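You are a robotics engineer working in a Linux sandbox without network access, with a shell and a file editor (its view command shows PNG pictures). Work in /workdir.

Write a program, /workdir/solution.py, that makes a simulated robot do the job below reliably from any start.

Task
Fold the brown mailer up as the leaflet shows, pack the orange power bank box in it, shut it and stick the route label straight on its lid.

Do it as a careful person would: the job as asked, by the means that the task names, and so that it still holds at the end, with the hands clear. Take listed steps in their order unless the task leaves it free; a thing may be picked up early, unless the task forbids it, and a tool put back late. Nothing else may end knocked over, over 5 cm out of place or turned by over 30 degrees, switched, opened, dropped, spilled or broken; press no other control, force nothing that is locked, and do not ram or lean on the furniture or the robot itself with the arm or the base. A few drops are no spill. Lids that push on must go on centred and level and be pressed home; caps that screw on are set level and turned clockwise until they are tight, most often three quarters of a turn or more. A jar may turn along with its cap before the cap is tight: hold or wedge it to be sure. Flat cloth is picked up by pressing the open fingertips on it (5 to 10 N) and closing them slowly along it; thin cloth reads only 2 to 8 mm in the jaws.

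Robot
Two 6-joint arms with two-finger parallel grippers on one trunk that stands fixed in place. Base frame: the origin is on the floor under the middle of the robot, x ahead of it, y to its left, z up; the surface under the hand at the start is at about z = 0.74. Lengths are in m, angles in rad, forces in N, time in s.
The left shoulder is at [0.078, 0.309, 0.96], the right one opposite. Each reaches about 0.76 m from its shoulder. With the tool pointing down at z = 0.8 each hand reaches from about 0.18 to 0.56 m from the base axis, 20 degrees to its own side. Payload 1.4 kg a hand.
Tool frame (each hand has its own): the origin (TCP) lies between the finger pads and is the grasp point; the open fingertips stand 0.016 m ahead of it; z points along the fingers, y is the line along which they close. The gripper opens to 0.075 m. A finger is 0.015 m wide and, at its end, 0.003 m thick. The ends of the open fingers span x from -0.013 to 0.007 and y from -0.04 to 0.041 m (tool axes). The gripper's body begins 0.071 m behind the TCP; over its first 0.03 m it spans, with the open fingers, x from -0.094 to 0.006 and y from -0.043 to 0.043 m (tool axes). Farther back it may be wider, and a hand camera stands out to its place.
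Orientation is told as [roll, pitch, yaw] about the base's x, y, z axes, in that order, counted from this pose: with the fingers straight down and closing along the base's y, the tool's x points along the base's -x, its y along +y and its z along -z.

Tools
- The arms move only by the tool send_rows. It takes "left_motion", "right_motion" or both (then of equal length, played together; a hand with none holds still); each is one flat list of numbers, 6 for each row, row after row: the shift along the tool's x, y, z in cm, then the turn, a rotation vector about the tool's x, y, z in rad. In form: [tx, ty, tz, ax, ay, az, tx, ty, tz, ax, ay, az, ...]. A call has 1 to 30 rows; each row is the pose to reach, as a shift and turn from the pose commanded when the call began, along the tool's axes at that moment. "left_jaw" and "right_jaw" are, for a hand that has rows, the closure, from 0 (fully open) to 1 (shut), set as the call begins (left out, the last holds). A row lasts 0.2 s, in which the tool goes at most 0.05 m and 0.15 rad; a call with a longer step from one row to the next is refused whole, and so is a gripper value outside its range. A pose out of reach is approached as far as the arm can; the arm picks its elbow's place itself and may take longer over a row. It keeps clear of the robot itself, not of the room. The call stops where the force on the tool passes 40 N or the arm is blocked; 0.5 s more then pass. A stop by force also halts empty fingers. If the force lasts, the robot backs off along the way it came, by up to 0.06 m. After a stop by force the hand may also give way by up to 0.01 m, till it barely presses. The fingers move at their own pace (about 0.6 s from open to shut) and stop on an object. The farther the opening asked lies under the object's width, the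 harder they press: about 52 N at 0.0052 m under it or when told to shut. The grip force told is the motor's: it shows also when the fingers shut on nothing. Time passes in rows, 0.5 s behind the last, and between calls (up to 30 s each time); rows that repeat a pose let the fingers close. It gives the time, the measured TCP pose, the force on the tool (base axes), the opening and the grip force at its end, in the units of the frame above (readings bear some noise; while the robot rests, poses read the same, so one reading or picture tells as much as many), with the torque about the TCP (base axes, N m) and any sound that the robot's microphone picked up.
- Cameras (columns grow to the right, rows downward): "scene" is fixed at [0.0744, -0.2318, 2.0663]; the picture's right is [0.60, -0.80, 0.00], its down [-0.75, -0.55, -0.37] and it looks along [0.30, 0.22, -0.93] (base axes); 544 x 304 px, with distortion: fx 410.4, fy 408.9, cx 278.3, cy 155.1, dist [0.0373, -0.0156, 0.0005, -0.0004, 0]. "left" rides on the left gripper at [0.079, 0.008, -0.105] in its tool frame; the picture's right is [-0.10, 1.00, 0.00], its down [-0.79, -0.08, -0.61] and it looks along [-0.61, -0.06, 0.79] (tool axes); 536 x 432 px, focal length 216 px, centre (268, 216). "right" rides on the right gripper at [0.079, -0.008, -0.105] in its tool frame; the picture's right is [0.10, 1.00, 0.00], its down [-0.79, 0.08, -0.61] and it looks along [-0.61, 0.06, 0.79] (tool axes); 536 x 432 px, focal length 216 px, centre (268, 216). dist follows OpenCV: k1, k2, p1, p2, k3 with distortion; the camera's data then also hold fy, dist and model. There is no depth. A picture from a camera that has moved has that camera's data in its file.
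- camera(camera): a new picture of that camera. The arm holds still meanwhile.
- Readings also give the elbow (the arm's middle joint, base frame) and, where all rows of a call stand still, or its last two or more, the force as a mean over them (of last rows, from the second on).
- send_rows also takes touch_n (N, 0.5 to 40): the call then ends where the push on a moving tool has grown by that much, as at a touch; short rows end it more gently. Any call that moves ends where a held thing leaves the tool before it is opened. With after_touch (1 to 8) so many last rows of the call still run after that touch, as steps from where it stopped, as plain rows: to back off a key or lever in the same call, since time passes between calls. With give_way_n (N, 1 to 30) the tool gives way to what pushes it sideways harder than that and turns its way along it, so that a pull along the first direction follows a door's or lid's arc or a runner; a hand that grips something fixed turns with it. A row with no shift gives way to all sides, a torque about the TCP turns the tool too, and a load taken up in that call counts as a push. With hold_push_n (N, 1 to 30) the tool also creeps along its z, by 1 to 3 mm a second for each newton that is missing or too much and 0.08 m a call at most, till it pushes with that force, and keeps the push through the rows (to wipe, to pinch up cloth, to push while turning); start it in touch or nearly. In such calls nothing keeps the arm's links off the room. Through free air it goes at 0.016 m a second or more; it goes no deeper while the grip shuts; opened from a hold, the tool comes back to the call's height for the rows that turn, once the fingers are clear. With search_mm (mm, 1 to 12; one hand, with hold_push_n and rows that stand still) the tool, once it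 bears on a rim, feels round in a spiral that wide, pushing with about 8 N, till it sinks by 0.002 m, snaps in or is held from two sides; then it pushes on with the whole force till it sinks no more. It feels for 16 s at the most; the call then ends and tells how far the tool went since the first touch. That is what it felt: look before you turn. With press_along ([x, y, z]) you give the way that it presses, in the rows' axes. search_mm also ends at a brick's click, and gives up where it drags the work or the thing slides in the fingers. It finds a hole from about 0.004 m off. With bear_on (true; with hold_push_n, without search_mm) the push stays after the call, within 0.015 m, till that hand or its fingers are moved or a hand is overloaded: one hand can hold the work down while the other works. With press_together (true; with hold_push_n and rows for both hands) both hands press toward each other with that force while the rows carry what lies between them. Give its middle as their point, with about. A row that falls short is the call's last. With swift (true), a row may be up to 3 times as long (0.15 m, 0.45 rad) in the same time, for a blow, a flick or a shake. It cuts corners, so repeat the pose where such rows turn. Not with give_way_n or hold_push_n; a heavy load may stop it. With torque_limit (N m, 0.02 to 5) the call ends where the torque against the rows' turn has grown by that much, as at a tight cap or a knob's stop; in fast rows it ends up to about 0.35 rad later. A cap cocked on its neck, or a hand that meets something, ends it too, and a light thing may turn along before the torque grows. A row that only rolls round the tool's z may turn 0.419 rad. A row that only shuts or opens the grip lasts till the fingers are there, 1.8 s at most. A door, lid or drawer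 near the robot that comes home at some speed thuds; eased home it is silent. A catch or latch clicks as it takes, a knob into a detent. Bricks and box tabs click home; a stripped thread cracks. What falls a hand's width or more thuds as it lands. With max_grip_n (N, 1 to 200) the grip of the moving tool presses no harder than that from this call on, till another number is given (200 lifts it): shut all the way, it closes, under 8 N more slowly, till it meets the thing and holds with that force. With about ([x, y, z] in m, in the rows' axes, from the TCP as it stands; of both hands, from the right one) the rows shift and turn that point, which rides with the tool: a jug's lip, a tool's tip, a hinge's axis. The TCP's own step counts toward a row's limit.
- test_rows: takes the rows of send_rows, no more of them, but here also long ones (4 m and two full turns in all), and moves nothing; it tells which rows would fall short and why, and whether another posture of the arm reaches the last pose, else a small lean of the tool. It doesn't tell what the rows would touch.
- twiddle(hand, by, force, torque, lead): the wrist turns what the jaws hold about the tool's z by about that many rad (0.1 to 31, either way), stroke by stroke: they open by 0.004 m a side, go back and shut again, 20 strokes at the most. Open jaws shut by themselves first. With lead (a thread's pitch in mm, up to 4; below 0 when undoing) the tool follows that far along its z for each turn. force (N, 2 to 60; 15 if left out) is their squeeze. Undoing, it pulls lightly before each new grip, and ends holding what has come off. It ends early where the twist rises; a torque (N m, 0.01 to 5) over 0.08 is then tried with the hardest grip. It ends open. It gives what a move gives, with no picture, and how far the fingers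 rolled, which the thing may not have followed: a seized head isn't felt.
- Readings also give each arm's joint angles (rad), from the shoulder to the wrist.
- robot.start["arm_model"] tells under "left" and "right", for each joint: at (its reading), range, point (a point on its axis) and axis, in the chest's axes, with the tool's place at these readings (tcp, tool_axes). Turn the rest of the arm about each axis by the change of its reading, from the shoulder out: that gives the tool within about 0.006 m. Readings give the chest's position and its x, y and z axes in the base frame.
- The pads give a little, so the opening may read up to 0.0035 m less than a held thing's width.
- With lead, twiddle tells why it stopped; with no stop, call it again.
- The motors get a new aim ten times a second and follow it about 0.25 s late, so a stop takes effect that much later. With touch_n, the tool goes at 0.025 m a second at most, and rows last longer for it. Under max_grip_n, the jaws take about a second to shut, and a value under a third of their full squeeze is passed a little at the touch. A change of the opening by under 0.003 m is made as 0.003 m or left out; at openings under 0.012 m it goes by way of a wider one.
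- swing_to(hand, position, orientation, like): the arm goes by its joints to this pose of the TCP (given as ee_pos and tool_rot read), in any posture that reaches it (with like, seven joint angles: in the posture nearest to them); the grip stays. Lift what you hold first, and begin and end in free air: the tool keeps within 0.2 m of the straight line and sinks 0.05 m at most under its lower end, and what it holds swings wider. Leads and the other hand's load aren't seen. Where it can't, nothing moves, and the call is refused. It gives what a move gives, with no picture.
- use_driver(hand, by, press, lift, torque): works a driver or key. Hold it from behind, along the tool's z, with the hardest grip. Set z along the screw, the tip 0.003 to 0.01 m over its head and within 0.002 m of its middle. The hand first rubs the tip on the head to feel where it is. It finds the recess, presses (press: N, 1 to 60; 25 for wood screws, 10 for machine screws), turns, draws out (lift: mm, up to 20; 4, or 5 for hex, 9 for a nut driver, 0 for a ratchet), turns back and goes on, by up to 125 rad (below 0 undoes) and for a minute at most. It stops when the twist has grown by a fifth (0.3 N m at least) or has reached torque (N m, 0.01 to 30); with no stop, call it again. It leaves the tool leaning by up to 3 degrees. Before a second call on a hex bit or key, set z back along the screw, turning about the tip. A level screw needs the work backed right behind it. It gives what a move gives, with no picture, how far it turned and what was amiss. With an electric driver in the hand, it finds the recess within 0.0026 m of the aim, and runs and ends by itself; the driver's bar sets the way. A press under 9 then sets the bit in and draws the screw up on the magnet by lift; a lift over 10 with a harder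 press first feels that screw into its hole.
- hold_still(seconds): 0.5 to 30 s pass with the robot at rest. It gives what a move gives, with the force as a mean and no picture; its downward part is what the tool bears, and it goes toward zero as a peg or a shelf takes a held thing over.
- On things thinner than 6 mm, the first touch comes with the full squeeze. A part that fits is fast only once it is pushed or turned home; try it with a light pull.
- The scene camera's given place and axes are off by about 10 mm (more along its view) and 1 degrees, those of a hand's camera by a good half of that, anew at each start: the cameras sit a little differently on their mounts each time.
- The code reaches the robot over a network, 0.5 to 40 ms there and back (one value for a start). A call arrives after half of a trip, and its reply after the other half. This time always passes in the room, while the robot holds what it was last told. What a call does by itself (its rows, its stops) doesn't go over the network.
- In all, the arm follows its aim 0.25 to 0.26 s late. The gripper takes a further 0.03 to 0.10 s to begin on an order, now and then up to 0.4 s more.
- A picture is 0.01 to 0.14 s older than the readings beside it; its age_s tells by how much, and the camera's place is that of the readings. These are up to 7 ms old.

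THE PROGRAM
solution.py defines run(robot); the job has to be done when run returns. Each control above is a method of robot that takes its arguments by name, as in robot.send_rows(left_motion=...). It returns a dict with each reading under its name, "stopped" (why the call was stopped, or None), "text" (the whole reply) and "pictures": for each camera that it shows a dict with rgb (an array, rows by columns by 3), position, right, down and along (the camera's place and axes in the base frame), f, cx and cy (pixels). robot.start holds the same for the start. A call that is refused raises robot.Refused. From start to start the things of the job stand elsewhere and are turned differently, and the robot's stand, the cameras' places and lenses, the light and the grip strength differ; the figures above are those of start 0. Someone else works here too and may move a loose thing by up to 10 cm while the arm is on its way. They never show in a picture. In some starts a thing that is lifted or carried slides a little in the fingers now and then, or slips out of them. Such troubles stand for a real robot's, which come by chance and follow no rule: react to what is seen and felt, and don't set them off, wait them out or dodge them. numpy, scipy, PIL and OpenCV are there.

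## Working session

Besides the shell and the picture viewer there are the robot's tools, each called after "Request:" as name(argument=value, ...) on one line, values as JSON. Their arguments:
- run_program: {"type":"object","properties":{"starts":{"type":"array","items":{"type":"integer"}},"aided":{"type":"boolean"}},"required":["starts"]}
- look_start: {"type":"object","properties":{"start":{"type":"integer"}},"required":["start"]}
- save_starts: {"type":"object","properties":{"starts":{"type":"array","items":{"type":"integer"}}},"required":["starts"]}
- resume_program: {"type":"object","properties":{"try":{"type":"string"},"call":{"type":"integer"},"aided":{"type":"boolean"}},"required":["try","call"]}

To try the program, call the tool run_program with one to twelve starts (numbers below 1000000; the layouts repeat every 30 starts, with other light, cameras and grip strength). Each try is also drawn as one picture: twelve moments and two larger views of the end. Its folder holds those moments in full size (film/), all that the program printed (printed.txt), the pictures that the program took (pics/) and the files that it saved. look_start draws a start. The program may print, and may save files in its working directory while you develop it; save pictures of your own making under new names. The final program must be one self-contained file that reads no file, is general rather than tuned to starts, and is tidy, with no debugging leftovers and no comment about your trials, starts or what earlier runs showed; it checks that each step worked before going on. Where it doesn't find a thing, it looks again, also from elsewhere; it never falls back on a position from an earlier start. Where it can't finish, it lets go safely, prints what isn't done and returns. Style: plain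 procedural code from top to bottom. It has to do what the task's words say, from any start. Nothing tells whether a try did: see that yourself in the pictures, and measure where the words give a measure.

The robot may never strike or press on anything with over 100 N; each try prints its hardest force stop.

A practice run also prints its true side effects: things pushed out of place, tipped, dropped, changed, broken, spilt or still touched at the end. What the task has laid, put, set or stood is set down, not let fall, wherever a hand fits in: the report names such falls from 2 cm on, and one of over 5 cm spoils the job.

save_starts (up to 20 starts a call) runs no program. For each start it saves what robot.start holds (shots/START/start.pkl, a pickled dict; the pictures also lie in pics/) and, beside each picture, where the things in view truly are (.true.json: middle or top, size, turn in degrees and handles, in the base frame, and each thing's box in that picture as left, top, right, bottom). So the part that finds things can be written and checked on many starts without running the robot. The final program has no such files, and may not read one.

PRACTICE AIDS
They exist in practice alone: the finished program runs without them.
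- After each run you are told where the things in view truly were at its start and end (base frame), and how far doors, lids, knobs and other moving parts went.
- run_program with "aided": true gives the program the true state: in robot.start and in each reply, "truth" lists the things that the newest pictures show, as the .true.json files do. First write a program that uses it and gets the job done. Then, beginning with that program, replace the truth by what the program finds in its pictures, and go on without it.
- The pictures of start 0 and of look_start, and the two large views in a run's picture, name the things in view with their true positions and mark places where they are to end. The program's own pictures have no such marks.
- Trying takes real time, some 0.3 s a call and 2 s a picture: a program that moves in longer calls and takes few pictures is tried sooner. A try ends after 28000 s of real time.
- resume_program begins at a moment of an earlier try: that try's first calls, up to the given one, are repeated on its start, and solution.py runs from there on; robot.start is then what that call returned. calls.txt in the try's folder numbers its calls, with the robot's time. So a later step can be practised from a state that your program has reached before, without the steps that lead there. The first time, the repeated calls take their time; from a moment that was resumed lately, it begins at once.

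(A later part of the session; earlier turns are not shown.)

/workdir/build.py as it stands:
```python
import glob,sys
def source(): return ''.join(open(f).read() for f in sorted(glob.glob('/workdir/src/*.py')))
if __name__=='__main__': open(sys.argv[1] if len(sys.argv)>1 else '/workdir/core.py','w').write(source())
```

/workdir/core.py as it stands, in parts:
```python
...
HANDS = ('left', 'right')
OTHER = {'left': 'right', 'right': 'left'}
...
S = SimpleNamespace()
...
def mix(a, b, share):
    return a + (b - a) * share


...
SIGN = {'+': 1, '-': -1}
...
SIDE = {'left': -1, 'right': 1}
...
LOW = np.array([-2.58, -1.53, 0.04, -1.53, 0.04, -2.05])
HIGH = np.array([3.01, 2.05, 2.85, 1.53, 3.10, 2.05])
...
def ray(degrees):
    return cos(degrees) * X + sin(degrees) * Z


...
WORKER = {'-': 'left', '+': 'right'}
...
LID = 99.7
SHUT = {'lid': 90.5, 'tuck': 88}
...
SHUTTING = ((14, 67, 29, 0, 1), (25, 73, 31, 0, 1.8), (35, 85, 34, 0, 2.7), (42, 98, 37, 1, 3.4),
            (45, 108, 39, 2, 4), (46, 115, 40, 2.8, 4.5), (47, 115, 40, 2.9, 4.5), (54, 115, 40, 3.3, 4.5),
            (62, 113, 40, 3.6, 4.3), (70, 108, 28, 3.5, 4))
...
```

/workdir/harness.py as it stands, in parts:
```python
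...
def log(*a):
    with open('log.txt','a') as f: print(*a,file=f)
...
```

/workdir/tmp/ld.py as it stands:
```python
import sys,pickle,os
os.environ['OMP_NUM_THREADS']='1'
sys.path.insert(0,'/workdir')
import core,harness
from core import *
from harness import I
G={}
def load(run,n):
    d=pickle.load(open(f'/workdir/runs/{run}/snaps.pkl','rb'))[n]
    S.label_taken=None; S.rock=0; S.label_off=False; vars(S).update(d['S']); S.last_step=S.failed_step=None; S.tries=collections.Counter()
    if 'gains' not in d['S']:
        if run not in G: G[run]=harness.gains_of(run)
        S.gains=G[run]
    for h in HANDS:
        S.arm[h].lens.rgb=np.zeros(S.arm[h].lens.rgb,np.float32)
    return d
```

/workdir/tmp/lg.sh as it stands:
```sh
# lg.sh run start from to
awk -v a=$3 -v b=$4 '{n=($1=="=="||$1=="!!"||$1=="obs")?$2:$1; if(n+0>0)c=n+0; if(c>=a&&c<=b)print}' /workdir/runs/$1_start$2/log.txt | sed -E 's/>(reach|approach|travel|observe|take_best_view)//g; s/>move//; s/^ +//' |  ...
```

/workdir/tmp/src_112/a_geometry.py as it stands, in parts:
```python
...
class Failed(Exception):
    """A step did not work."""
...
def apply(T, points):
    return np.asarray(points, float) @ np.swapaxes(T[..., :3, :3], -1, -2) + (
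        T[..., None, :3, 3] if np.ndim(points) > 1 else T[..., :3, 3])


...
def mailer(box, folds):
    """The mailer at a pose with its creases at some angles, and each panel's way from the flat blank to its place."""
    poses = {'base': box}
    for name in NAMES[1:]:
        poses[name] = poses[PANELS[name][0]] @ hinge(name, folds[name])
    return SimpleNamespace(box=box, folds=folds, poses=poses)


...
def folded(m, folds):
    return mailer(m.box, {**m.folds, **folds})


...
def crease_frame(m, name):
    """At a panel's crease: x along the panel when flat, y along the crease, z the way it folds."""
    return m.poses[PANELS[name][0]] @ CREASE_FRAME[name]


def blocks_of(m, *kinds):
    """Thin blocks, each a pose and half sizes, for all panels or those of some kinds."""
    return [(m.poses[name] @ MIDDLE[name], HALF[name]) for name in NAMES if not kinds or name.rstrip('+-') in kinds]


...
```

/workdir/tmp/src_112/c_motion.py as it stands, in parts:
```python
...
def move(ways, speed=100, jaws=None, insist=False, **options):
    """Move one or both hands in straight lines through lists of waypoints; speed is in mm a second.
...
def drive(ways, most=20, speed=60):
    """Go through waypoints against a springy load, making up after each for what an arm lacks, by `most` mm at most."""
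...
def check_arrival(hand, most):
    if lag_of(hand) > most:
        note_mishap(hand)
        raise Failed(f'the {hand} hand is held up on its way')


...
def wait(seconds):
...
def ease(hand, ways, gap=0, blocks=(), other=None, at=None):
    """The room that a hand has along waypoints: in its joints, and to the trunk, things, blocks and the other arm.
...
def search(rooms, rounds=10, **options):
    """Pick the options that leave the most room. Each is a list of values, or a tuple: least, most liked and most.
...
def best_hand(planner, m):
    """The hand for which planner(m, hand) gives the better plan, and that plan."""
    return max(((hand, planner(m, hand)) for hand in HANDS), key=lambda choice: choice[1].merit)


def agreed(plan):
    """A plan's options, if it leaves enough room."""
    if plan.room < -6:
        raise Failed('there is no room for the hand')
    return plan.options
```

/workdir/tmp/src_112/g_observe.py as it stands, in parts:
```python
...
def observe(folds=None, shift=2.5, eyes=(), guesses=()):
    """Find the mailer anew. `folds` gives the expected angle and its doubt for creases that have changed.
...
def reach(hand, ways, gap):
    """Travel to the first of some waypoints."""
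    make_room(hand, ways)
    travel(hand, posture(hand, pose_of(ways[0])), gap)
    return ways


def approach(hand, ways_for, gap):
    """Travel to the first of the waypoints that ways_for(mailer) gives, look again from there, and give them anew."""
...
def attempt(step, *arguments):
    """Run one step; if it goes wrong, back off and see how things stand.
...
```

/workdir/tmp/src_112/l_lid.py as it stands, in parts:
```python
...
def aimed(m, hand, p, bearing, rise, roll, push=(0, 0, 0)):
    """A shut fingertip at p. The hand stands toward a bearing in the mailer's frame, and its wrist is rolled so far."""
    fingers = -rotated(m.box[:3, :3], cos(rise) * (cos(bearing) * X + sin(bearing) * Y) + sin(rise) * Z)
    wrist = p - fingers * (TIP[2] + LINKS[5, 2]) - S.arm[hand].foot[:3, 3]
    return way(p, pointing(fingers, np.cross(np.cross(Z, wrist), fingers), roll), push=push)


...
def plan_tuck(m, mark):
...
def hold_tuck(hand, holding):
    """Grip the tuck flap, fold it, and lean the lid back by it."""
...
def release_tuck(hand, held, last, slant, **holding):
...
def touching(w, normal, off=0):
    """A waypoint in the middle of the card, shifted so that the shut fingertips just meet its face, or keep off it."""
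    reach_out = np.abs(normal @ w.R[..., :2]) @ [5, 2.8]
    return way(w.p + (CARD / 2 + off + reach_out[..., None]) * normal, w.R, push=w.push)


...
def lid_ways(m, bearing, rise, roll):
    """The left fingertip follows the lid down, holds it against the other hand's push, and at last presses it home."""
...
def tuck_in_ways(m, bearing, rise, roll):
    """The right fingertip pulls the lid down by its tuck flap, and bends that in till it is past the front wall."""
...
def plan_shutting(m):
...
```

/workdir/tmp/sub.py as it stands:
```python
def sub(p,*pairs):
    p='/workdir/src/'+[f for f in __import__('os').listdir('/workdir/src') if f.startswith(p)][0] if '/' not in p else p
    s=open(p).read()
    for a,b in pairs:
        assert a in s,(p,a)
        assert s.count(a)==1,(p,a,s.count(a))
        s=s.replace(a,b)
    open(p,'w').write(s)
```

```bash
cd /workdir && grep -n "^SIDE\|^SIGN\|^WORKER\|^OPPOSITE" src/*.py; PYTHONPATH=tmp python - <<'E'
from sub import sub
sub('l_',
("""            (45, 108, 39, 2, 4), (46, 115, 40, 2.8, 4.5), (47, 115, 40, 2.9, 4.5), (54, 115, 40, 3.3, 4.5),
            (62, 113, 40, 3.6, 4.3), (70, 108, 28, 3.5, 4))
""","""            (45, 108, 39, 2, 4), (46, 115, 40, 2.8, 4.5), (47, 116, 40, 2.9, 4.5), (54, 116, 40, 3.5, 4.5),
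            (62, 114, 40, 4.2, 4.3), (70, 110, 28, 5, 4), (78, 108, 14, 6, 3.5))
"""),
("angles = mix(m.folds['tuck'] + slant, tuck, share), mix(m.folds['lid'], lid, share)","angles = mix(m.folds['tuck'] + slant, tuck, share), mix(m.folds['lid'], lid, min(1, 2 * share))"),
("*np.linspace(40, 155, 6)]]","*np.linspace(40, 163, 6)]]"),
("| {name: (85, 20)}, 5, HANDS)","| {name: (90, 20)}, 5, HANDS)"),
('''def open_lid():
    """Bend back a lid that has sprung half open, for another try at shutting it."""
    mark, plan = max(((mark, plan_tuck(S.mailer, mark)) for mark in SIGN), key=lambda choice: choice[1].merit)
    hand, holding = OTHER[WORKER[mark]], agreed(plan)
    hold_tuck(hand, holding)
    wait(8)
    observe(release_tuck(hand, S.mailer, True, **holding) | {'lid': (20, 10)}, 10, HANDS)
''','''def loose_wings():
    """The wings that stand out, or that lean out so far that they might land on top of their walls."""
    least = 87 + 3 * min(S.tries[shut_lid], 2) if S.tries[fold_wing] < 4 + S.tries[shut_lid] else 70
    return [mark for mark in SIGN if S.mailer.folds['wing' + mark] < least]
'''),
("[(begin, 43, 0, 16), *steps, (80, 47, 4, 0), (90, 50, 8, -2)]]","[(begin, 43, 0, 16), *steps, (90, 50, 8, -2)]]"),
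("SHUTTING[1][:2], SHUTTING[-2][:2], (90, 90))]","SHUTTING[1][:2], SHUTTING[-3][:2], (90, 90))]"),
("zip((1, 3, -3), (0, 2, -4), stages)]","zip((1, 3, -4, -2), (0, 2, -4, -2), stages)]"),
('''def shut_lid():
    left, right = agreed(plan_shutting(S.mailer))
    reach('left', lid_ways(S.mailer, **left), 0)
    S.arm['left'].busy = True
    tucking = approach('right', lambda m: tuck_in_ways(m, **right), 0)
    S.arm['right'].busy = True
    following, before = lid_ways(S.mailer, **left), S.mailer.folds
    S.unsure = {'lid': 25, 'tuck': 75}
    move({'left': following[:1], 'right': tucking[:2]}, 50)
    drive({'left': following[1:4], 'right': tucking[2:5]}, 14, 40)
    observe({'lid': (32, 7), 'tuck': (88, 8)}, guesses=[before])
    if S.mailer.folds['lid'] < 19:
        raise Failed('the lid has not followed')
    following, tucking = lid_ways(S.mailer, **left), tuck_in_ways(S.mailer, **right)
    S.unsure = {'lid': 75, 'tuck': 75}
    drive({'left': following[4:-2], 'right': tucking[5:-1]}, 14, 40)
    move({'left': following[-2:-1], 'right': tucking[-1:]}, 40)
    move({'left': following[-1:]}, 30)
    wait(8)
''','''def shut_lid():
    left, right = agreed(plan_shutting(S.mailer))
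    reach('left', lid_ways(S.mailer, **left), 0)
    S.arm['left'].busy = True
    tucking = approach('right', lambda m: tuck_in_ways(m, **right), 0)
    S.arm['right'].busy = True
    following, before = lid_ways(S.mailer, **left), {name: S.mailer.folds[name] for name in SHUT}
    S.unsure = {'lid': 25, 'tuck': 75}
    move({'left': following[:1], 'right': tucking[:2]}, 50)
    for row, lid, tuck in ((0, 31, 88), (3, 46, 110)):
        drive({'left': following[row + 1:row + 4], 'right': tucking[row + 2:row + 5]}, 14, 40)
        observe({'lid': (lid, 7), 'tuck': (tuck, 8)}, 3, guesses=[before, before | {'lid': lid - 8}])
        if S.mailer.folds['lid'] < lid - 9 or S.mailer.folds['tuck'] < tuck - 17:
            raise Failed('the lid and its flap have not followed')
        m = folded(S.mailer, before)
        following, tucking = lid_ways(m, **left), tuck_in_ways(m, **right)
    S.unsure = {'lid': 75, 'tuck': 75}
    drive({'left': following[7:-1], 'right': tucking[8:-1]}, 14, 40)
    check_arrival('left', 18)
    move({'right': tucking[-1:]}, 40)
    move({'left': following[-1:]}, 30)
    wait(8)
'''),
('''def station_for_lid():
''','''def opening_ways(m, hand, bearing, rise, roll):
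    """A shut fingertip slips under the tuck flap from the side, and lifts the lid by it."""
    F, begin, tuck = crease_frame(m, 'lid'), m.folds['lid'], m.folds['tuck'] - 3
    steps = [(begin, 125, 14), (begin, 52, 14), *[(lid, 52, 0) for lid in np.linspace(begin - 16, -8, 5)],
             (18, 52, 12), (18, 125, 12)]
    return [touching(aimed(m, hand, apply(F, LID * ray(lid) + 34 * ray(lid + tuck) - SIDE[hand] * along * Y),
                           90 - SIDE[hand] * (90 + bearing), rise, roll), F[:3, :3] @ ray(lid + tuck + 90), off)
            for lid, along, off in steps]


def plan_opening(m, hand):
    def rooms(**k):
        ways = opening_ways(m, hand, **k)
        return [ease(hand, ways), ease(hand, ways[:2], 0, blocks_of(m)),
                ease(hand, ways[-2:], 0, blocks_of(folded(m, {'lid': 15})))]
    return search(rooms, 14, bearing=(5, 22, 45), rise=(-8, 0, 14), roll=(-60, 0, 60))


def open_lid():
    """Bend back a lid that has sprung half open. Little by little, so that its crease gives and the mailer stays put."""
    hand, plan = best_hand(plan_opening, S.mailer)
    k = agreed(plan)
    ways = approach(hand, lambda m: opening_ways(m, hand, **k), 0)
    S.unsure = {'lid': 25}
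    move({hand: ways[:2]}, 60)
    for w in ways[2:-2]:
        drive({hand: [w]}, 8, 30)
        wait(7)
    move({hand: ways[-2:]}, 50)
    observe({'lid': (18, 14), 'wing+': (92, 8), 'wing-': (92, 8)}, 10, HANDS, [S.mailer.folds])


def station_for_lid():
'''),
("for mark in SIGN if S.mailer.folds['wing' + mark] < 70]","for mark in loose_wings()]"),
('''    if S.mailer.folds['lid'] > 33 and S.packed and S.failed_step != open_lid:
''','''    if S.mailer.folds['lid'] > 28 and S.packed and S.failed_step != open_lid:
'''),
('''    for mark in SIGN:
        if S.mailer.folds['wing' + mark] <= 70:
            return attempt(fold_wing, mark)
''','''    if loose_wings():
        return attempt(fold_wing, loose_wings()[0])
'''),
)
sub('n_',("work_on_lid, 16,","work_on_lid, 22,"))
E
python build.py; cd tmp; python - <<'E'
from ld import *
for run,n in (('112_start233',691),('112_start233',743),('112_start233',796),('112_start211',554),('112_start255',609),('106_start147',None),('106_start170',None)):
    if n is None:
        n=int([l for l in open(f'/workdir/runs/{run}/log.txt') if l.startswith('==') and 'shut_lid' in l][0].split()[1])
    load(run,n); m=folded(S.mailer,{'lid':52,'tuck':56})
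    for h in HANDS:
        p=plan_opening(m,h); print(run,n,h,'%.0f'%p.room,{k:round(float(v)) for k,v in p.options.items()})
    p=plan_shutting(folded(S.mailer,{'lid':5,'tuck':64})); print('  shut %.0f'%p.room,[{k:round(float(v)) for k,v in o.items()} for o in p.options])
E
```

```text
src/a_geometry.py:169:SIGN = {'+': 1, '-': -1}
src/a_geometry.py:170:OPPOSITE = {'+': '-', '-': '+'}
src/b_arm.py:3:SIDE = {'left': -1, 'right': 1}
src/j_sides.py:4:WORKER = {'-': 'left', '+': 'right'}
112_start233 691 left 15 {'bearing': 9, 'rise': 8, 'roll': -3}
112_start233 691 right 13 {'bearing': 20, 'rise': 5, 'roll': -1}
  shut 18 [{'bearing': 168, 'rise': 51, 'roll': 8}, {'bearing': -49, 'rise': 46, 'roll': -34}]
112_start233 743 left 14 {'bearing': 16, 'rise': 7, 'roll': -4}
112_start233 743 right 14 {'bearing': 13, 'rise': 9, 'roll': 9}
  shut 20 [{'bearing': 173, 'rise': 51, 'roll': 4}, {'bearing': -55, 'rise': 45, 'roll': -39}]
112_start233 796 left 15 {'bearing': 14, 'rise': 6, 'roll': -8}
112_start233 796 right 12 {'bearing': 22, 'rise': 9, 'roll': 16}
  shut 21 [{'bearing': 176, 'rise': 50, 'roll': 1}, {'bearing': -58, 'rise': 46, 'roll': -41}]
112_start211 554 left 14 {'bearing': 17, 'rise': 9, 'roll': 0}
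112_start211 554 right 16 {'bearing': 11, 'rise': 5, 'roll': 16}
  shut 15 [{'bearing': 169, 'rise': 50, 'roll': 16}, {'bearing': -55, 'rise': 43, 'roll': -4}]
112_start255 609 left 15 {'bearing': 9, 'rise': 8, 'roll': -4}
112_start255 609 right 17 {'bearing': 11, 'rise': 2, 'roll': 24}
  shut 19 [{'bearing': 173, 'rise': 51, 'roll': 2}, {'bearing': -57, 'rise': 37, 'roll': -10}]
106_start147 518 left 14 {'bearing': 18, 'rise': 8, 'roll': 3}
106_start147 518 right 16 {'bearing': 8, 'rise': 5, 'roll': 12}
  shut 14 [{'bearing': 171, 'rise': 51, 'roll': 13}, {'bearing': -54, 'rise': 45, 'roll': -4}]
106_start170 527 left 15 {'bearing': 10, 'rise': 8, 'roll': 0}
106_start170 527 right 17 {'bearing': 10, 'rise': 4, 'roll': 19}
  shut 17 [{'bearing': 178, 'rise': 52, 'roll': -1}, {'bearing': -51, 'rise': 45, 'roll': -24}]
```

```bash
cd /workdir && bash tmp/lg.sh 112 233 122 200 330 | sed 's/fold_walls:[0-9]*>//' | cut -c1-330
```

```text
obs 122 sl err(-0,0,0) fr24/22
== 122 pinch_front at (374,120,-128) t=201 cpu=22
plan 26 along=28 side=1 lean=0
123 pinch_front>land l(27,-83,49)e(-0,1,-0)g75/0 
obs 125 sl err(-0,0,0) fr24/22
126 pinch_front>land l(30,-86,10)e(-5,2,-1)g75/0 
127 pinch_front>land>settle l(29,-82,10)e(-2,0,-1)g75/0 
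128 pinch_front>land>settle l(27,-77,10)e(3,-1,-1)g75/0 
129 pinch_front>land l(29,-81,5)e(-2,0,2)g75/0 F(-0,3,24) L4:11 
130 pinch_front l(29,-74,6)e(2,-2,3)g63/7 F(-4,5,22) 
131 pinch_front l(29,-69,21)e(1,-2,0)g62/0 L3:12 fr=56
132 pinch_front>wait 
133 pinch_front l(28,-71,78)e(3,-2,0)g75/0 fr=29
134 pinch_front l(20,-42,63)e(-2,1,-1)g75/0 
obs 136 sl err(-0,0,0) fr29/29
== 136 carry_by_front (410,140,0) at (374,120,-128) t=225 cpu=24
137 carry_by_front>gather>land l(-27,-83,54)e(-2,0,0)g75/0 
obs 139 sl err(-0,0,0) fr29/29
140 carry_by_front>gather>land l(-27,-87,10)e(-6,3,-1)g75/0 
141 carry_by_front>gather>land>settle l(-27,-83,9)e(-2,0,-2)g75/0 
142 carry_by_front>gather>land>settle l(-28,-83,9)e(-2,1,-1)g75/0 
143 carry_by_front>gather>land l(-29,-82,7)e(-2,2,4)g75/0 
144 carry_by_front>gather l(-27,-83,6)e(-8,5,3)g74/0 F(-9,8,20) 
145 carry_by_front>gather>set_jaws l(-27,-75,5)e(-2,1,2)g60/0 
146 carry_by_front>gather l(-28,-75,6)e(-2,1,3)g60/0 
147 carry_by_front>gather>set_jaws l(-28,-75,6)e(-2,1,3)g56/8 
148 carry_by_front>gather l(-28,-75,6)e(-4,2,3)g56/8 F(-8,6,20) 
149 carry_by_front>gather>set_jaws l(-29,-78,6)e(-3,3,3)g49/8 fr=33 box(0,3,0) stopped in row 1 (left hand): the force on the tool passed its limit at 40 N (the readings are from after the stop); the
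!! 149 carry_by_front went wrong: stopped in row 1 (left hand): the force on the tool passed its limit at 40 N (the readings are from after the stop); the commanded pose is now the measured one
150 with_both_hands>back_off l(-28,-78,4)e(0,2,-0)g49/9 
151 with_both_hands>back_off>set_jaws l(-27,-84,6)e(-5,4,2)g69/0 fr=30
152 with_both_hands>back_off l(-28,-73,61)e(5,-2,0)g69/0 box(-0,2,0)
153 with_both_hands>back_off r(598,235,238)e(1,1,-1)g75/0 
154 with_both_hands>back_off>set_jaws r(598,235,238)e(1,1,-1)g75/0 
155 take_stock r(69,84,58)e(-2,-2,-2)g75/0 
156 take_stock>command_anew 
obs 159 slr err(-1,-0,-0) 
160 with_both_hands>park l(-201,-351,212)e(38,-11,-24)g69/0 L0:18 
161 with_both_hands>park l(-187,-388,236)e(0,0,-1)g69/0 
162 with_both_hands>park>command_anew 
163 with_both_hands>park r(596,235,233)e(2,-2,-1)g75/0 
164 take_stock l(-0,-12,85)e(-3,-2,-1)g69/0 
obs 166 sl err(1,0,0) 
== 166 pinch_front at (378,116,-128) t=273 cpu=29
plan 26 along=28 side=1 lean=0
167 pinch_front>land l(29,-86,53)e(-3,2,-1)g75/0 
obs 169 sl err(0,-0,0) 
170 pinch_front>land l(29,-86,9)e(-4,3,-1)g75/0 
171 pinch_front>land>settle l(29,-85,9)e(-3,2,-2)g75/0 
172 pinch_front>land>settle l(28,-80,10)e(1,0,-0)g75/0 
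173 pinch_front>land l(29,-84,6)e(-4,3,3)g75/0 F(1,3,25) L4:11 
174 pinch_front l(28,-74,6)e(2,-1,3)g62/0 F(-4,5,25) 
175 pinch_front l(29,-70,22)e(-1,0,1)g62/0 L3:12 fr=49
176 pinch_front>wait 
177 pinch_front l(29,-77,18)e(-3,1,-59)g75/0 L1:17 fr=30 left hand out of reach, approached as far as the arm can: row 1 (row 1: the arm can't take that pose from this posture; short by 0.0 m and 0.087 rad)
!! 177 pinch_front went wrong: the arm fell short of a pose
178 with_both_hands>back_off l(25,-67,27)e(11,-3,2)g75/0 L2:10 
179 with_both_hands>back_off>set_jaws l(25,-68,27)e(11,-3,1)g75/0 L2:11 
180 with_both_hands>back_off l(25,-69,28)e(3,3,-54)g75/0 L1:18  left hand out of reach, approached as far as the arm can: row 1 (row 1: joint 4 at its end (1 is at the shoulder); short by 0.01 m and 0.0 rad)
!! 180 back_off went wrong: the arm fell short of a pose
181 with_both_hands>back_off r(597,235,236)e(3,-3,2)g75/0 
182 with_both_hands>back_off>set_jaws r(597,234,237)e(2,-3,3)g75/0 
183 with_both_hands>back_off l(23,-63,36)e(5,-1,2)g75/0  left hand out of reach, approached as far as the arm can: row 1 (row 1: joint 4 at its end (1 is at the shoulder); short by 0.009 m and 0.035 rad)
!! 183 back_off went wrong: the arm fell short of a pose
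184 with_both_hands>back_off l(20,-61,33)e(4,1,-3)g75/0  left hand out of reach, approached as far as the arm can: row 1 (row 1: joint 4 at its end (1 is at the shoulder); short by 0.008 m and 0.017 rad)
!! 184 back_off went wrong: the arm fell short of a pose
185 take_stock l(77,84,59)e(-2,-1,-10)g75/0 
186 take_stock>command_anew 
obs 188 sl err(-0,0,0) fr30/30
189 with_both_hands>park l(-185,-389,236)e(-1,-1,-0)g75/0 
190 take_stock l(1,-13,85)e(-4,-2,-1)g75/0 
obs 192 sl err(1,1,0) fr30/30
== 192 carry_by_front (410,140,0) at (379,116,-128) t=314 cpu=34
193 carry_by_front>gather>land l(-27,-79,54)e(2,-1,-0)g75/0 
obs 195 sl err(0,0,0) fr30/30
196 carry_by_front>gather>land l(-27,-86,9)e(-4,3,-1)g75/0 
197 carry_by_front>gather>land>settle l(-29,-81,9)e(1,1,-2)g75/0 
198 carry_by_front>gather>land>settle l(-29,-79,10)e(2,0,-1)g75/0 
199 carry_by_front>gather>land l(-31,-77,7)e(3,1,4)g75/0  stopped in row 4 (left hand): the force on the tool passed its limit at 40 N (the readings are from after the stop); the
!! 199 carry_by_front went wrong: stopped in row 4 (left hand): the force on the tool passed its limit at 40 N (the readings are from after the stop); the commanded pose is now the measured one
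200 with_both_hands>back_off l(-30,-81,5)e(1,1,1)g75/0 
```

```bash
cd /workdir/tmp && python - <<'E'
from ld import *
np.set_printoptions(precision=3,suppress=True)
load('112_start233',166)
print(LOW,HIGH)
for m in pickle.load(open('/workdir/runs/112_start233/moves.pkl','rb')):
    if m['n'] in (129,130,131,133,173,174,175,177,178,180,183,184) and m['hand']=='left': print(m['n'],m['aim'],m['aim']+m['lead'],m['read'],m['push'].round())
st=pickle.load(open('/workdir/shots/23/start.pkl','rb'))
print([j['range'] for j in st['arm_model']['left']['joints']])
E
cd ..; bash tmp/lg.sh 112 233 303 335 230 | sed 's/fold_walls:[0-9]*>//'; bash tmp/lg.sh 112 255 160 200 230 | sed 's/fold_walls:[0-9]*>//'
```

```text
[-2.58 -1.53  0.04 -1.53  0.04 -2.05] [3.01 2.05 2.85 1.53 3.1  2.05]
129 [0.42  0.559 2.263 0.537 1.673 1.288] [0.428 0.581 2.28  0.559 1.695 1.305] [0.424 0.487 2.229 0.501 1.588 1.295] [  0.   0. -17.]
130 [0.422 0.565 2.252 0.533 1.671 1.29 ] [0.43  0.586 2.233 0.511 1.649 1.307] [0.426 0.494 2.21  0.492 1.581 1.299] [  0.   0. -17.]
131 [0.482 0.987 1.482 1.195 1.707 1.407] [0.49  1.013 1.461 1.219 1.685 1.424] [0.475 0.941 1.463 1.335 1.653 1.368] [  0.   0. -17.]
133 [0.48  0.804 1.457 1.488 1.672 1.373] [0.473 0.77  1.435 1.512 1.65  1.355] [0.473 0.792 1.461 1.473 1.658 1.368] [0. 0. 0.]
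173 [0.426 0.572 2.243 0.547 1.672 1.293] [0.433 0.594 2.259 0.569 1.694 1.31 ] [0.426 0.496 2.211 0.517 1.588 1.292] [  0.   0. -17.]
174 [0.427 0.578 2.231 0.543 1.67  1.294] [0.435 0.599 2.212 0.521 1.649 1.312] [0.428 0.508 2.185 0.511 1.583 1.299] [  0.   0. -17.]
175 [0.485 1.003 1.45  1.211 1.706 1.409] [0.493 1.03  1.43  1.235 1.684 1.427] [0.48  0.955 1.436 1.356 1.66  1.375] [  0.   0. -17.]
177 [0.483 0.821 1.425 1.502 1.671 1.375] [0.476 0.787 1.404 1.527 1.649 1.358] [0.478 0.955 1.431 1.398 1.662 1.377] [0. 0. 0.]
178 [0.478 0.954 1.431 1.398 1.66  1.375] [0.478 0.954 1.431 1.373 1.66  1.375] [0.468 1.009 1.33  1.457 1.656 1.335] [0. 0. 0.]
180 [0.481 0.872 1.331 1.579 1.659 1.378] [0.488 0.837 1.31  1.604 1.637 1.395] [0.468 1.012 1.299 1.503 1.651 1.332] [0. 0. 0.]
183 [0.467 1.014 1.297 1.503 1.65  1.332] [0.467 1.014 1.297 1.478 1.65  1.332] [0.461 1.016 1.276 1.508 1.649 1.318] [0. 0. 0.]
184 [0.461 1.014 1.278 1.507 1.648 1.317] [0.461 1.014 1.278 1.482 1.648 1.317] [0.456 1.033 1.255 1.51  1.649 1.306] [0. 0. 0.]
obs 303 slr err(1,-2,-1) 
== 303 fold_back at (418,154,-2) t=524 cpu=49
plan 15 along=-28 side=-1 lean=16
plan 9 side=1 lean_out=-35 lean=-30
304 fold_back l(-22,182,37)e(4,2,-3)g0/40 
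305 fold_back r(-28,-12,85)e(-0,-1,-2)g0/37 
obs 308 slr err(1,-2,-1) 
309 fold_back>bear_down r(-28,-19,7)e(-1,2,3)g0/36 L3:15 fr=57
310 fold_back l(-33,71,41)e(-7,-1,-3)g0/39 ba=70
311 fold_back>drive l(-31,60,46)e(-4,-1,-2)g0/40 ba=85
312 fold_back>drive l(-25,49,52)e(1,-1,4)g0/40 ba=98
313 fold_back>drive l(-27,37,48)e(-0,-0,1)g0/39 ba=114
314 fold_back>drive l(-28,25,42)e(-1,-1,0)g0/39 ba=129
315 fold_back>drive l(-27,20,39)e(-0,3,5)g0/39 ba=136 li=-11 tu=-2 be+=-2 be-=-2
316 fold_back>drive l(-28,16,34)e(0,4,8)g0/40 ba=143 li=-22 be+=-16 be-=-16
317 fold_back>drive l(-26,13,36)e(3,2,16)g0/40 L4:17 ba=147 li=-28 be+=-33 be-=-33 box(2,-5,0) stopped in row 1 (left hand): the force on the tool passed its limit at 42 N (the readings are from after the stop); th
!! 317 fold_back went wrong: stopped in row 1 (left hand): the force on the tool passed its limit at 42 N (the readings are from after the stop); the commanded pose is now the measured one
318 with_both_hands>back_off l(-27,14,32)e(0,0,1)g0/39 be+=-30 be-=-30
319 with_both_hands>back_off>set_jaws l(-27,15,32)e(1,1,1)g0/40 
320 with_both_hands>back_off l(-49,38,69)e(2,-1,-3)g0/39 ba=134 li=-8 be-=-14
321 with_both_hands>back_off r(-29,-19,6)e(2,1,3)g0/37 
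322 with_both_hands>back_off>set_jaws r(-29,-19,6)e(2,1,3)g0/37 
323 with_both_hands>back_off r(-50,-20,47)e(-2,1,-3)g0/37 fr=67 ba=86 be+=-14 box(2,-18,7)
324 take_stock l(-82,167,194)e(1,-3,0)g0/39 ba=78
325 take_stock>command_anew 
obs 328 slr err(1,0,-1) li-9/-13 tu-0/6
329 with_both_hands>park l(-192,393,236)e(1,-0,-1)g0/39 
330 with_both_hands>park r(-293,-600,241)e(-3,0,7)g0/37 
331 with_both_hands>park>command_anew 
332 take_stock r(-36,11,174)e(-2,-0,-1)g0/37 
obs 334 sr err(1,-0,-0) 
== 334 fold_back at (421,132,6) t=572 cpu=55
plan 19 along=-28 side=-1 lean=13
plan 22 side=1 lean_out=-35 lean=-17
335 fold_back l(-29,181,38)e(-3,-1,-2)g0/39 
160 pinch_front l(21,-81,86)e(7,-1,9)g75/0 fr=24
161 pinch_front l(39,-90,64)e(2,-0,2)g75/0 
obs 163 sl err(-1,-1,-0) fr24/24
== 163 carry_by_front (430,60,0) at (510,27,118) t=276 cpu=32
164 carry_by_front>gather>land l(28,-84,52)e(0,1,1)g75/0 
obs 166 sl err(-2,-1,-0) fr24/24
167 carry_by_front>gather>land l(29,-82,11)e(-2,3,1)g75/0 
168 carry_by_front>gather>land>settle l(28,-82,8)e(-1,2,-2)g75/0 
169 carry_by_front>gather>land>settle l(23,-86,13)e(5,-1,2)g75/0 
170 carry_by_front>gather>land l(25,-81,4)e(2,0,1)g74/0 
171 carry_by_front>gather l(26,-79,4)e(3,2,1)g74/0 
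172 carry_by_front>gather>set_jaws l(26,-75,4)e(-3,-1,1)g60/1 box(1,5,-0)
173 carry_by_front>gather l(26,-76,4)e(-1,-0,1)g60/0 
174 carry_by_front>gather>set_jaws l(26,-78,4)e(-2,-0,1)g55/1 fr=26 box(0,2,-0)
175 carry_by_front>gather l(26,-78,4)e(-0,0,1)g55/0 
176 carry_by_front>gather>set_jaws l(27,-79,5)e(-0,0,2)g49/6 fr=29
177 carry_by_front>gather l(27,-78,5)e(2,2,2)g49/6 
178 carry_by_front>gather>set_jaws l(28,-86,14)e(-3,0,11)g38/3 box(1,14,-1) stopped in row 1 (left hand): the held thing left the tool; the commanded pose is now the measured one
179 carry_by_front>gather>set_jaws l(26,-83,12)e(-4,-3,9)g38/3 
180 carry_by_front>gather l(25,-83,13)e(4,1,10)g38/4 fr=31
181 carry_by_front>gather>set_jaws l(26,-80,26)e(1,-1,23)g20/15 fr=50
182 carry_by_front>gather l(31,-79,25)e(3,6,21)g20/15 
183 carry_by_front>gather>grasp>set_jaws l(31,-69,36)e(3,-1,31)g10/23 fr=69 box(-5,-6,-1)
184 carry_by_front>gather>grasp>wait 
!! 184 carry_by_front went wrong: the left hand got no proper grip
185 with_both_hands>back_off l(31,-68,36)e(3,-1,31)g9/21 
186 with_both_hands>back_off>set_jaws l(20,-94,38)e(21,-3,34)g29/0 fr=35 box(-2,10,1)
187 with_both_hands>back_off l(38,-86,60)e(1,-3,1)g29/0 box(3,8,2)
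188 with_both_hands>back_off r(-308,489,228)e(-2,3,1)g0/40 
189 with_both_hands>back_off>set_jaws r(-308,489,228)e(-2,3,1)g0/40 
190 take_stock l(129,-17,82)e(1,-0,-2)g29/0 
191 take_stock>command_anew 
obs 193 sl err(-1,-0,-0) 
194 with_both_hands>park l(558,-5,226)e(-0,-0,1)g29/0 
195 take_stock l(125,21,83)e(-2,-3,-2)g29/0 
obs 197 sl err(-2,-0,-0) 
== 197 carry_by_front (430,60,0) at (482,7,119) t=319 cpu=37
198 carry_by_front>gather>land l(26,-81,56)e(-1,-0,-0)g75/0 
obs 200 sl err(-2,-0,-0) Traceback (most recent call last):
  File "<stdin>", line 8, in <module>
KeyError: 'joints'
```

```bash
cd /workdir && cat src/i_walls.py
```

```text
# ---------------------------------------------------------------- the front wall
# Folded card springs back, so each crease is bent well past its place and held there for a while.

def pinch_rooms(m, hand, **k):
    ways = [anchor_way(m, **k, tilt=tilt, gap=70, behind=10, press=17) for tilt in (0, 32)]
    return [ease(hand, ways, 70), headroom(55, **k), within_table(ways[0].p) - 5]


def plan_pinch(m, hand):
    return search(lambda **k: pinch_rooms(m, hand, **k), **GRIPS, lean=(-35, 0, 35))


def pinch_front():
    """Raise the front wall a little off the table: the outer finger grips its edge and rolls it up about the inner."""
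    hand, plan = best_hand(plan_pinch, S.mailer)
    k, rest = agreed(plan), S.mailer.folds['front']
    tilt, gap = np.clip(rest - 8, -2.3, 0), WALL + 6.3
    land(hand, k, tilt, 17)

    def pinching(rolled, press=17, **more):
        return anchor_way(S.mailer, **k, tilt=tilt + rolled, gap=gap - rolled / 15, behind=7.8, press=press, **more)

    move({hand: [pinching(0, toward_outer=0.2 * (tilt < 0))] * 2}, jaws={hand: WALL + 2.3}, max_grip_n=200)
    move({hand: [pinching(rolled) for rolled in (4, 10, 18, 25, 32)]}, 40)
    wait(5)
    above = anchor_way(S.mailer, **k, tilt=tilt + 32, gap=OPEN, behind=7.8, height=55)
    move({hand: [pinching(32, 4), above]}, jaws={hand: OPEN})
    observe({'front': (rest + 8, 8)}, 3, [hand])


def overfold_ways(m, along, side, lean):
    return [front_way(m, along, side, lean, angle, press=2) for angle in np.linspace(90, 142, 5)]


def plan_overfold(m, hand):
    return search(lambda **k: [ease(hand, seize_ways(m, **k) + overfold_ways(m, **k), 20), headroom(24, **k)],
                  **GRIPS, lean=(-35, 0, 35))


def fold_front():
    hand, plan = best_hand(plan_overfold, S.mailer)
    k = agreed(plan)
    make_room(hand, overfold_ways(S.mailer, **k))
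    seize(hand, k)
    move({hand: overfold_ways(S.mailer, **k)}, 60)
    wait(9)
    move({hand: [front_way(S.mailer, **k, angle=angle, press=1) for angle in np.linspace(142, 87, 5)]}, 60)
    let_go(hand)
    observe({'front': (84, 6)}, 4, [hand])


# ---------------------------------------------------------------- the back wall
# The mailer lies with its lid to the left. The left hand pushes the wall up while the right holds the base down.

def tilt_ways(m, **k):
    """Turning the front wall outward lifts the back of the blank off the table."""
    return [front_way(m, **k, angle=angle, press=1) for angle in (65, 46, 27, 45, 62)]


def straddle_ways(m, **k):
    return [anchor_way(m, **k, tilt=tilt, gap=OPEN, behind=42, height=height, press=press)
            for tilt, height, press in ((-10, 22, 0), (3, -3, 0), (3, 1.5, 11), (3, 3, 0), (3, 85, 0))]


def prop_ways(m, along, side, lean):
    """The shut fingers go down behind the front wall and pin the base; they lean out of the lid's way only then."""
    return placed(crease_frame(m, 'front'), [
        way(along * Y - behind * X + height * Z, across(angle, side, lean), push=-press * Z)
        for behind, height, angle, press in
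        ((42, 85, 80, 0), (42, 8, 80, 0), (32, 5, 56, 0), (31, -2, 56, 0), (31, 3, 56, 12))])


def creep_ways(m, along, side, lean_out, lean):
    """In under the lid, to just behind the back wall."""
    return placed(crease_frame(m, 'back'), [
        way(out * X - along * Y + height * Z, across(angle, side, mix(lean_out, lean, share)))
        for out, height, angle, share in ((245, 55, 32, 0), (195, 42, 22, 0), (130, 38, 15, 0.5), (35, 38, 10, 1))])


def plough_ways(m, angles, along, side, lean, **_):
    return placed(crease_frame(m, 'back'), [
        way(47 * ray(angle) + 4.5 * ray(angle - 90) - along * Y, across(10 + 0.42 * (angle - 60), side, lean),
            push=ray(angle + 90) * (angle - 50) / 17) for angle in angles])


def plan_tilt(m):
    return search(lambda **k: [ease('right', seize_ways(m, **k) + tilt_ways(m, **k), 5), headroom(58, **k),
                               ease('right', straddle_ways(m, **k), OPEN), within_table(straddle_ways(m, **k)[-1].p) - 10],
                  **GRIPS, lean=(-30, 0, 30))


def plan_prop(m):
    return search(lambda **k: [ease('right', prop_ways(m, **k)), within_table(prop_ways(m, **k)[-1].p) - 10,
                               headroom(62, **k)], **GRIPS, lean=(-30, 0, 30))


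def plan_plough(m, along):
    return search(lambda **k: [ease('left', creep_ways(m, along, **k) + plough_ways(m, (70, 110, 160), along, **k))],
                  side=[1, -1], lean_out=(-35, 0, 35), lean=(-30, 0, 30))


def raise_back():
    """Get the left fingertip behind the back wall, and bend the wall up far enough to stay clear of the table."""
    holder = agreed(plan_tilt(S.mailer))
    k = dict(agreed(plan_plough(S.mailer, holder['along'])), along=holder['along'])
    reach('left', creep_ways(S.mailer, **k), 0)
    seize('right', holder)
    S.unsure = {'front': 75, 'back': 15, 'lid': 0}
    move({'right': tilt_ways(S.mailer, **holder)[:3]}, 40)
    move({'left': creep_ways(S.mailer, **k)}, 80)
    move({'right': tilt_ways(S.mailer, **holder)[3:]}, 40)
    set_jaws('right', OPEN, 200)
    straddle = straddle_ways(S.mailer, **holder)
    bear_down('right', straddle[:3], 30)
    S.mailer, S.arm['left'].busy = moved(S.mailer, S.mailer.box @ pose(-12 * Y)), True
    observe({'back': (40, 10), 'lid': (0, 8), 'front': (70, 8)}, 10)
    S.unsure['back'] = 45
    drive({'left': plough_ways(S.mailer, (60, 80, 95, 106), **k)}, 15)
    wait(7)
    move({'left': plough_ways(S.mailer, (80, 60), **k) + creep_ways(S.mailer, **k)[:1:-1]}, 80)
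    move({'right': straddle[3:]})
    S.arm['left'].busy = S.arm['right'].busy = False
    observe({'back': (50, 8), 'lid': (0, 6), 'front': (72, 6)}, 4, ['right'])


def fold_back():
    holder = agreed(plan_prop(S.mailer))
    k = dict(agreed(plan_plough(S.mailer, holder['along'])), along=holder['along'])
    reach('left', creep_ways(S.mailer, **k)[2:], 0)
    props = approach('right', lambda m: prop_ways(m, **holder), 0)
    S.unsure = {'front': 68, 'back': 90, 'lid': -20, 'back ear+': -35, 'back ear-': -35}
    bear_down('right', props, 50)
    move({'left': creep_ways(S.mailer, **k)[3:] + plough_ways(S.mailer, [70], **k)}, 70)
    drive({'left': plough_ways(S.mailer, (84, 98, 113, 128, 142, 154), **k)}, 27)
    for _ in range(5):
        drive({'left': plough_ways(S.mailer, [163], **k)}, 42)
        wait(2)
    ways = plough_ways(S.mailer, (142, 128, 113, 98, 84), **k)
    move({'left': ways[:3] + [shifted(ways[3]), shifted(ways[4]), shifted(ways[4], 20 * Z, 50)]}, 70)
    move({'right': [props[2], shifted(props[2], back=50), shifted(props[2], 45 * Z, 50)]})
    observe({'back': (90, 8), 'lid': (-20, 10), 'front': (68, 7), 'back ear+': (-35, 15), 'back ear-': (-35, 15)}, 4, HANDS)


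def station_for_walls():
    planners = [plan_prop, lambda m: plan_plough(m, plan_prop(m).options['along'])]
    if S.mailer.folds['back'] < 35:
        planners += [plan_tilt, lambda m: best_hand(plan_overfold, folded(m, {'front': 50}))[1]]
    return station(folded(S.mailer, {'front': 80}), np.array([410, 60, 0]), planners)


def work_on_walls():
    folds = S.mailer.folds
    if folds['front'] < 23 or folds['front'] < 30 and S.failed_step == carry_by_front:
        needed = 16 - 3 * max(0, S.tries[shove_blank] - 2) - 8 * (folds['front'] > 12)
        return attempt(shove_blank if best_hand(plan_pinch, S.mailer)[1].room < needed else pinch_front)
    goal = station_for_walls()
    if folds['front'] < 38 or goal is not S.mailer.box:
        return attempt(carry_by_front, goal)
    if folds['front'] < (74 if folds['back'] < 35 else 58):
        return attempt(fold_front)
    attempt(raise_back if folds['back'] < 35 else fold_back)
```

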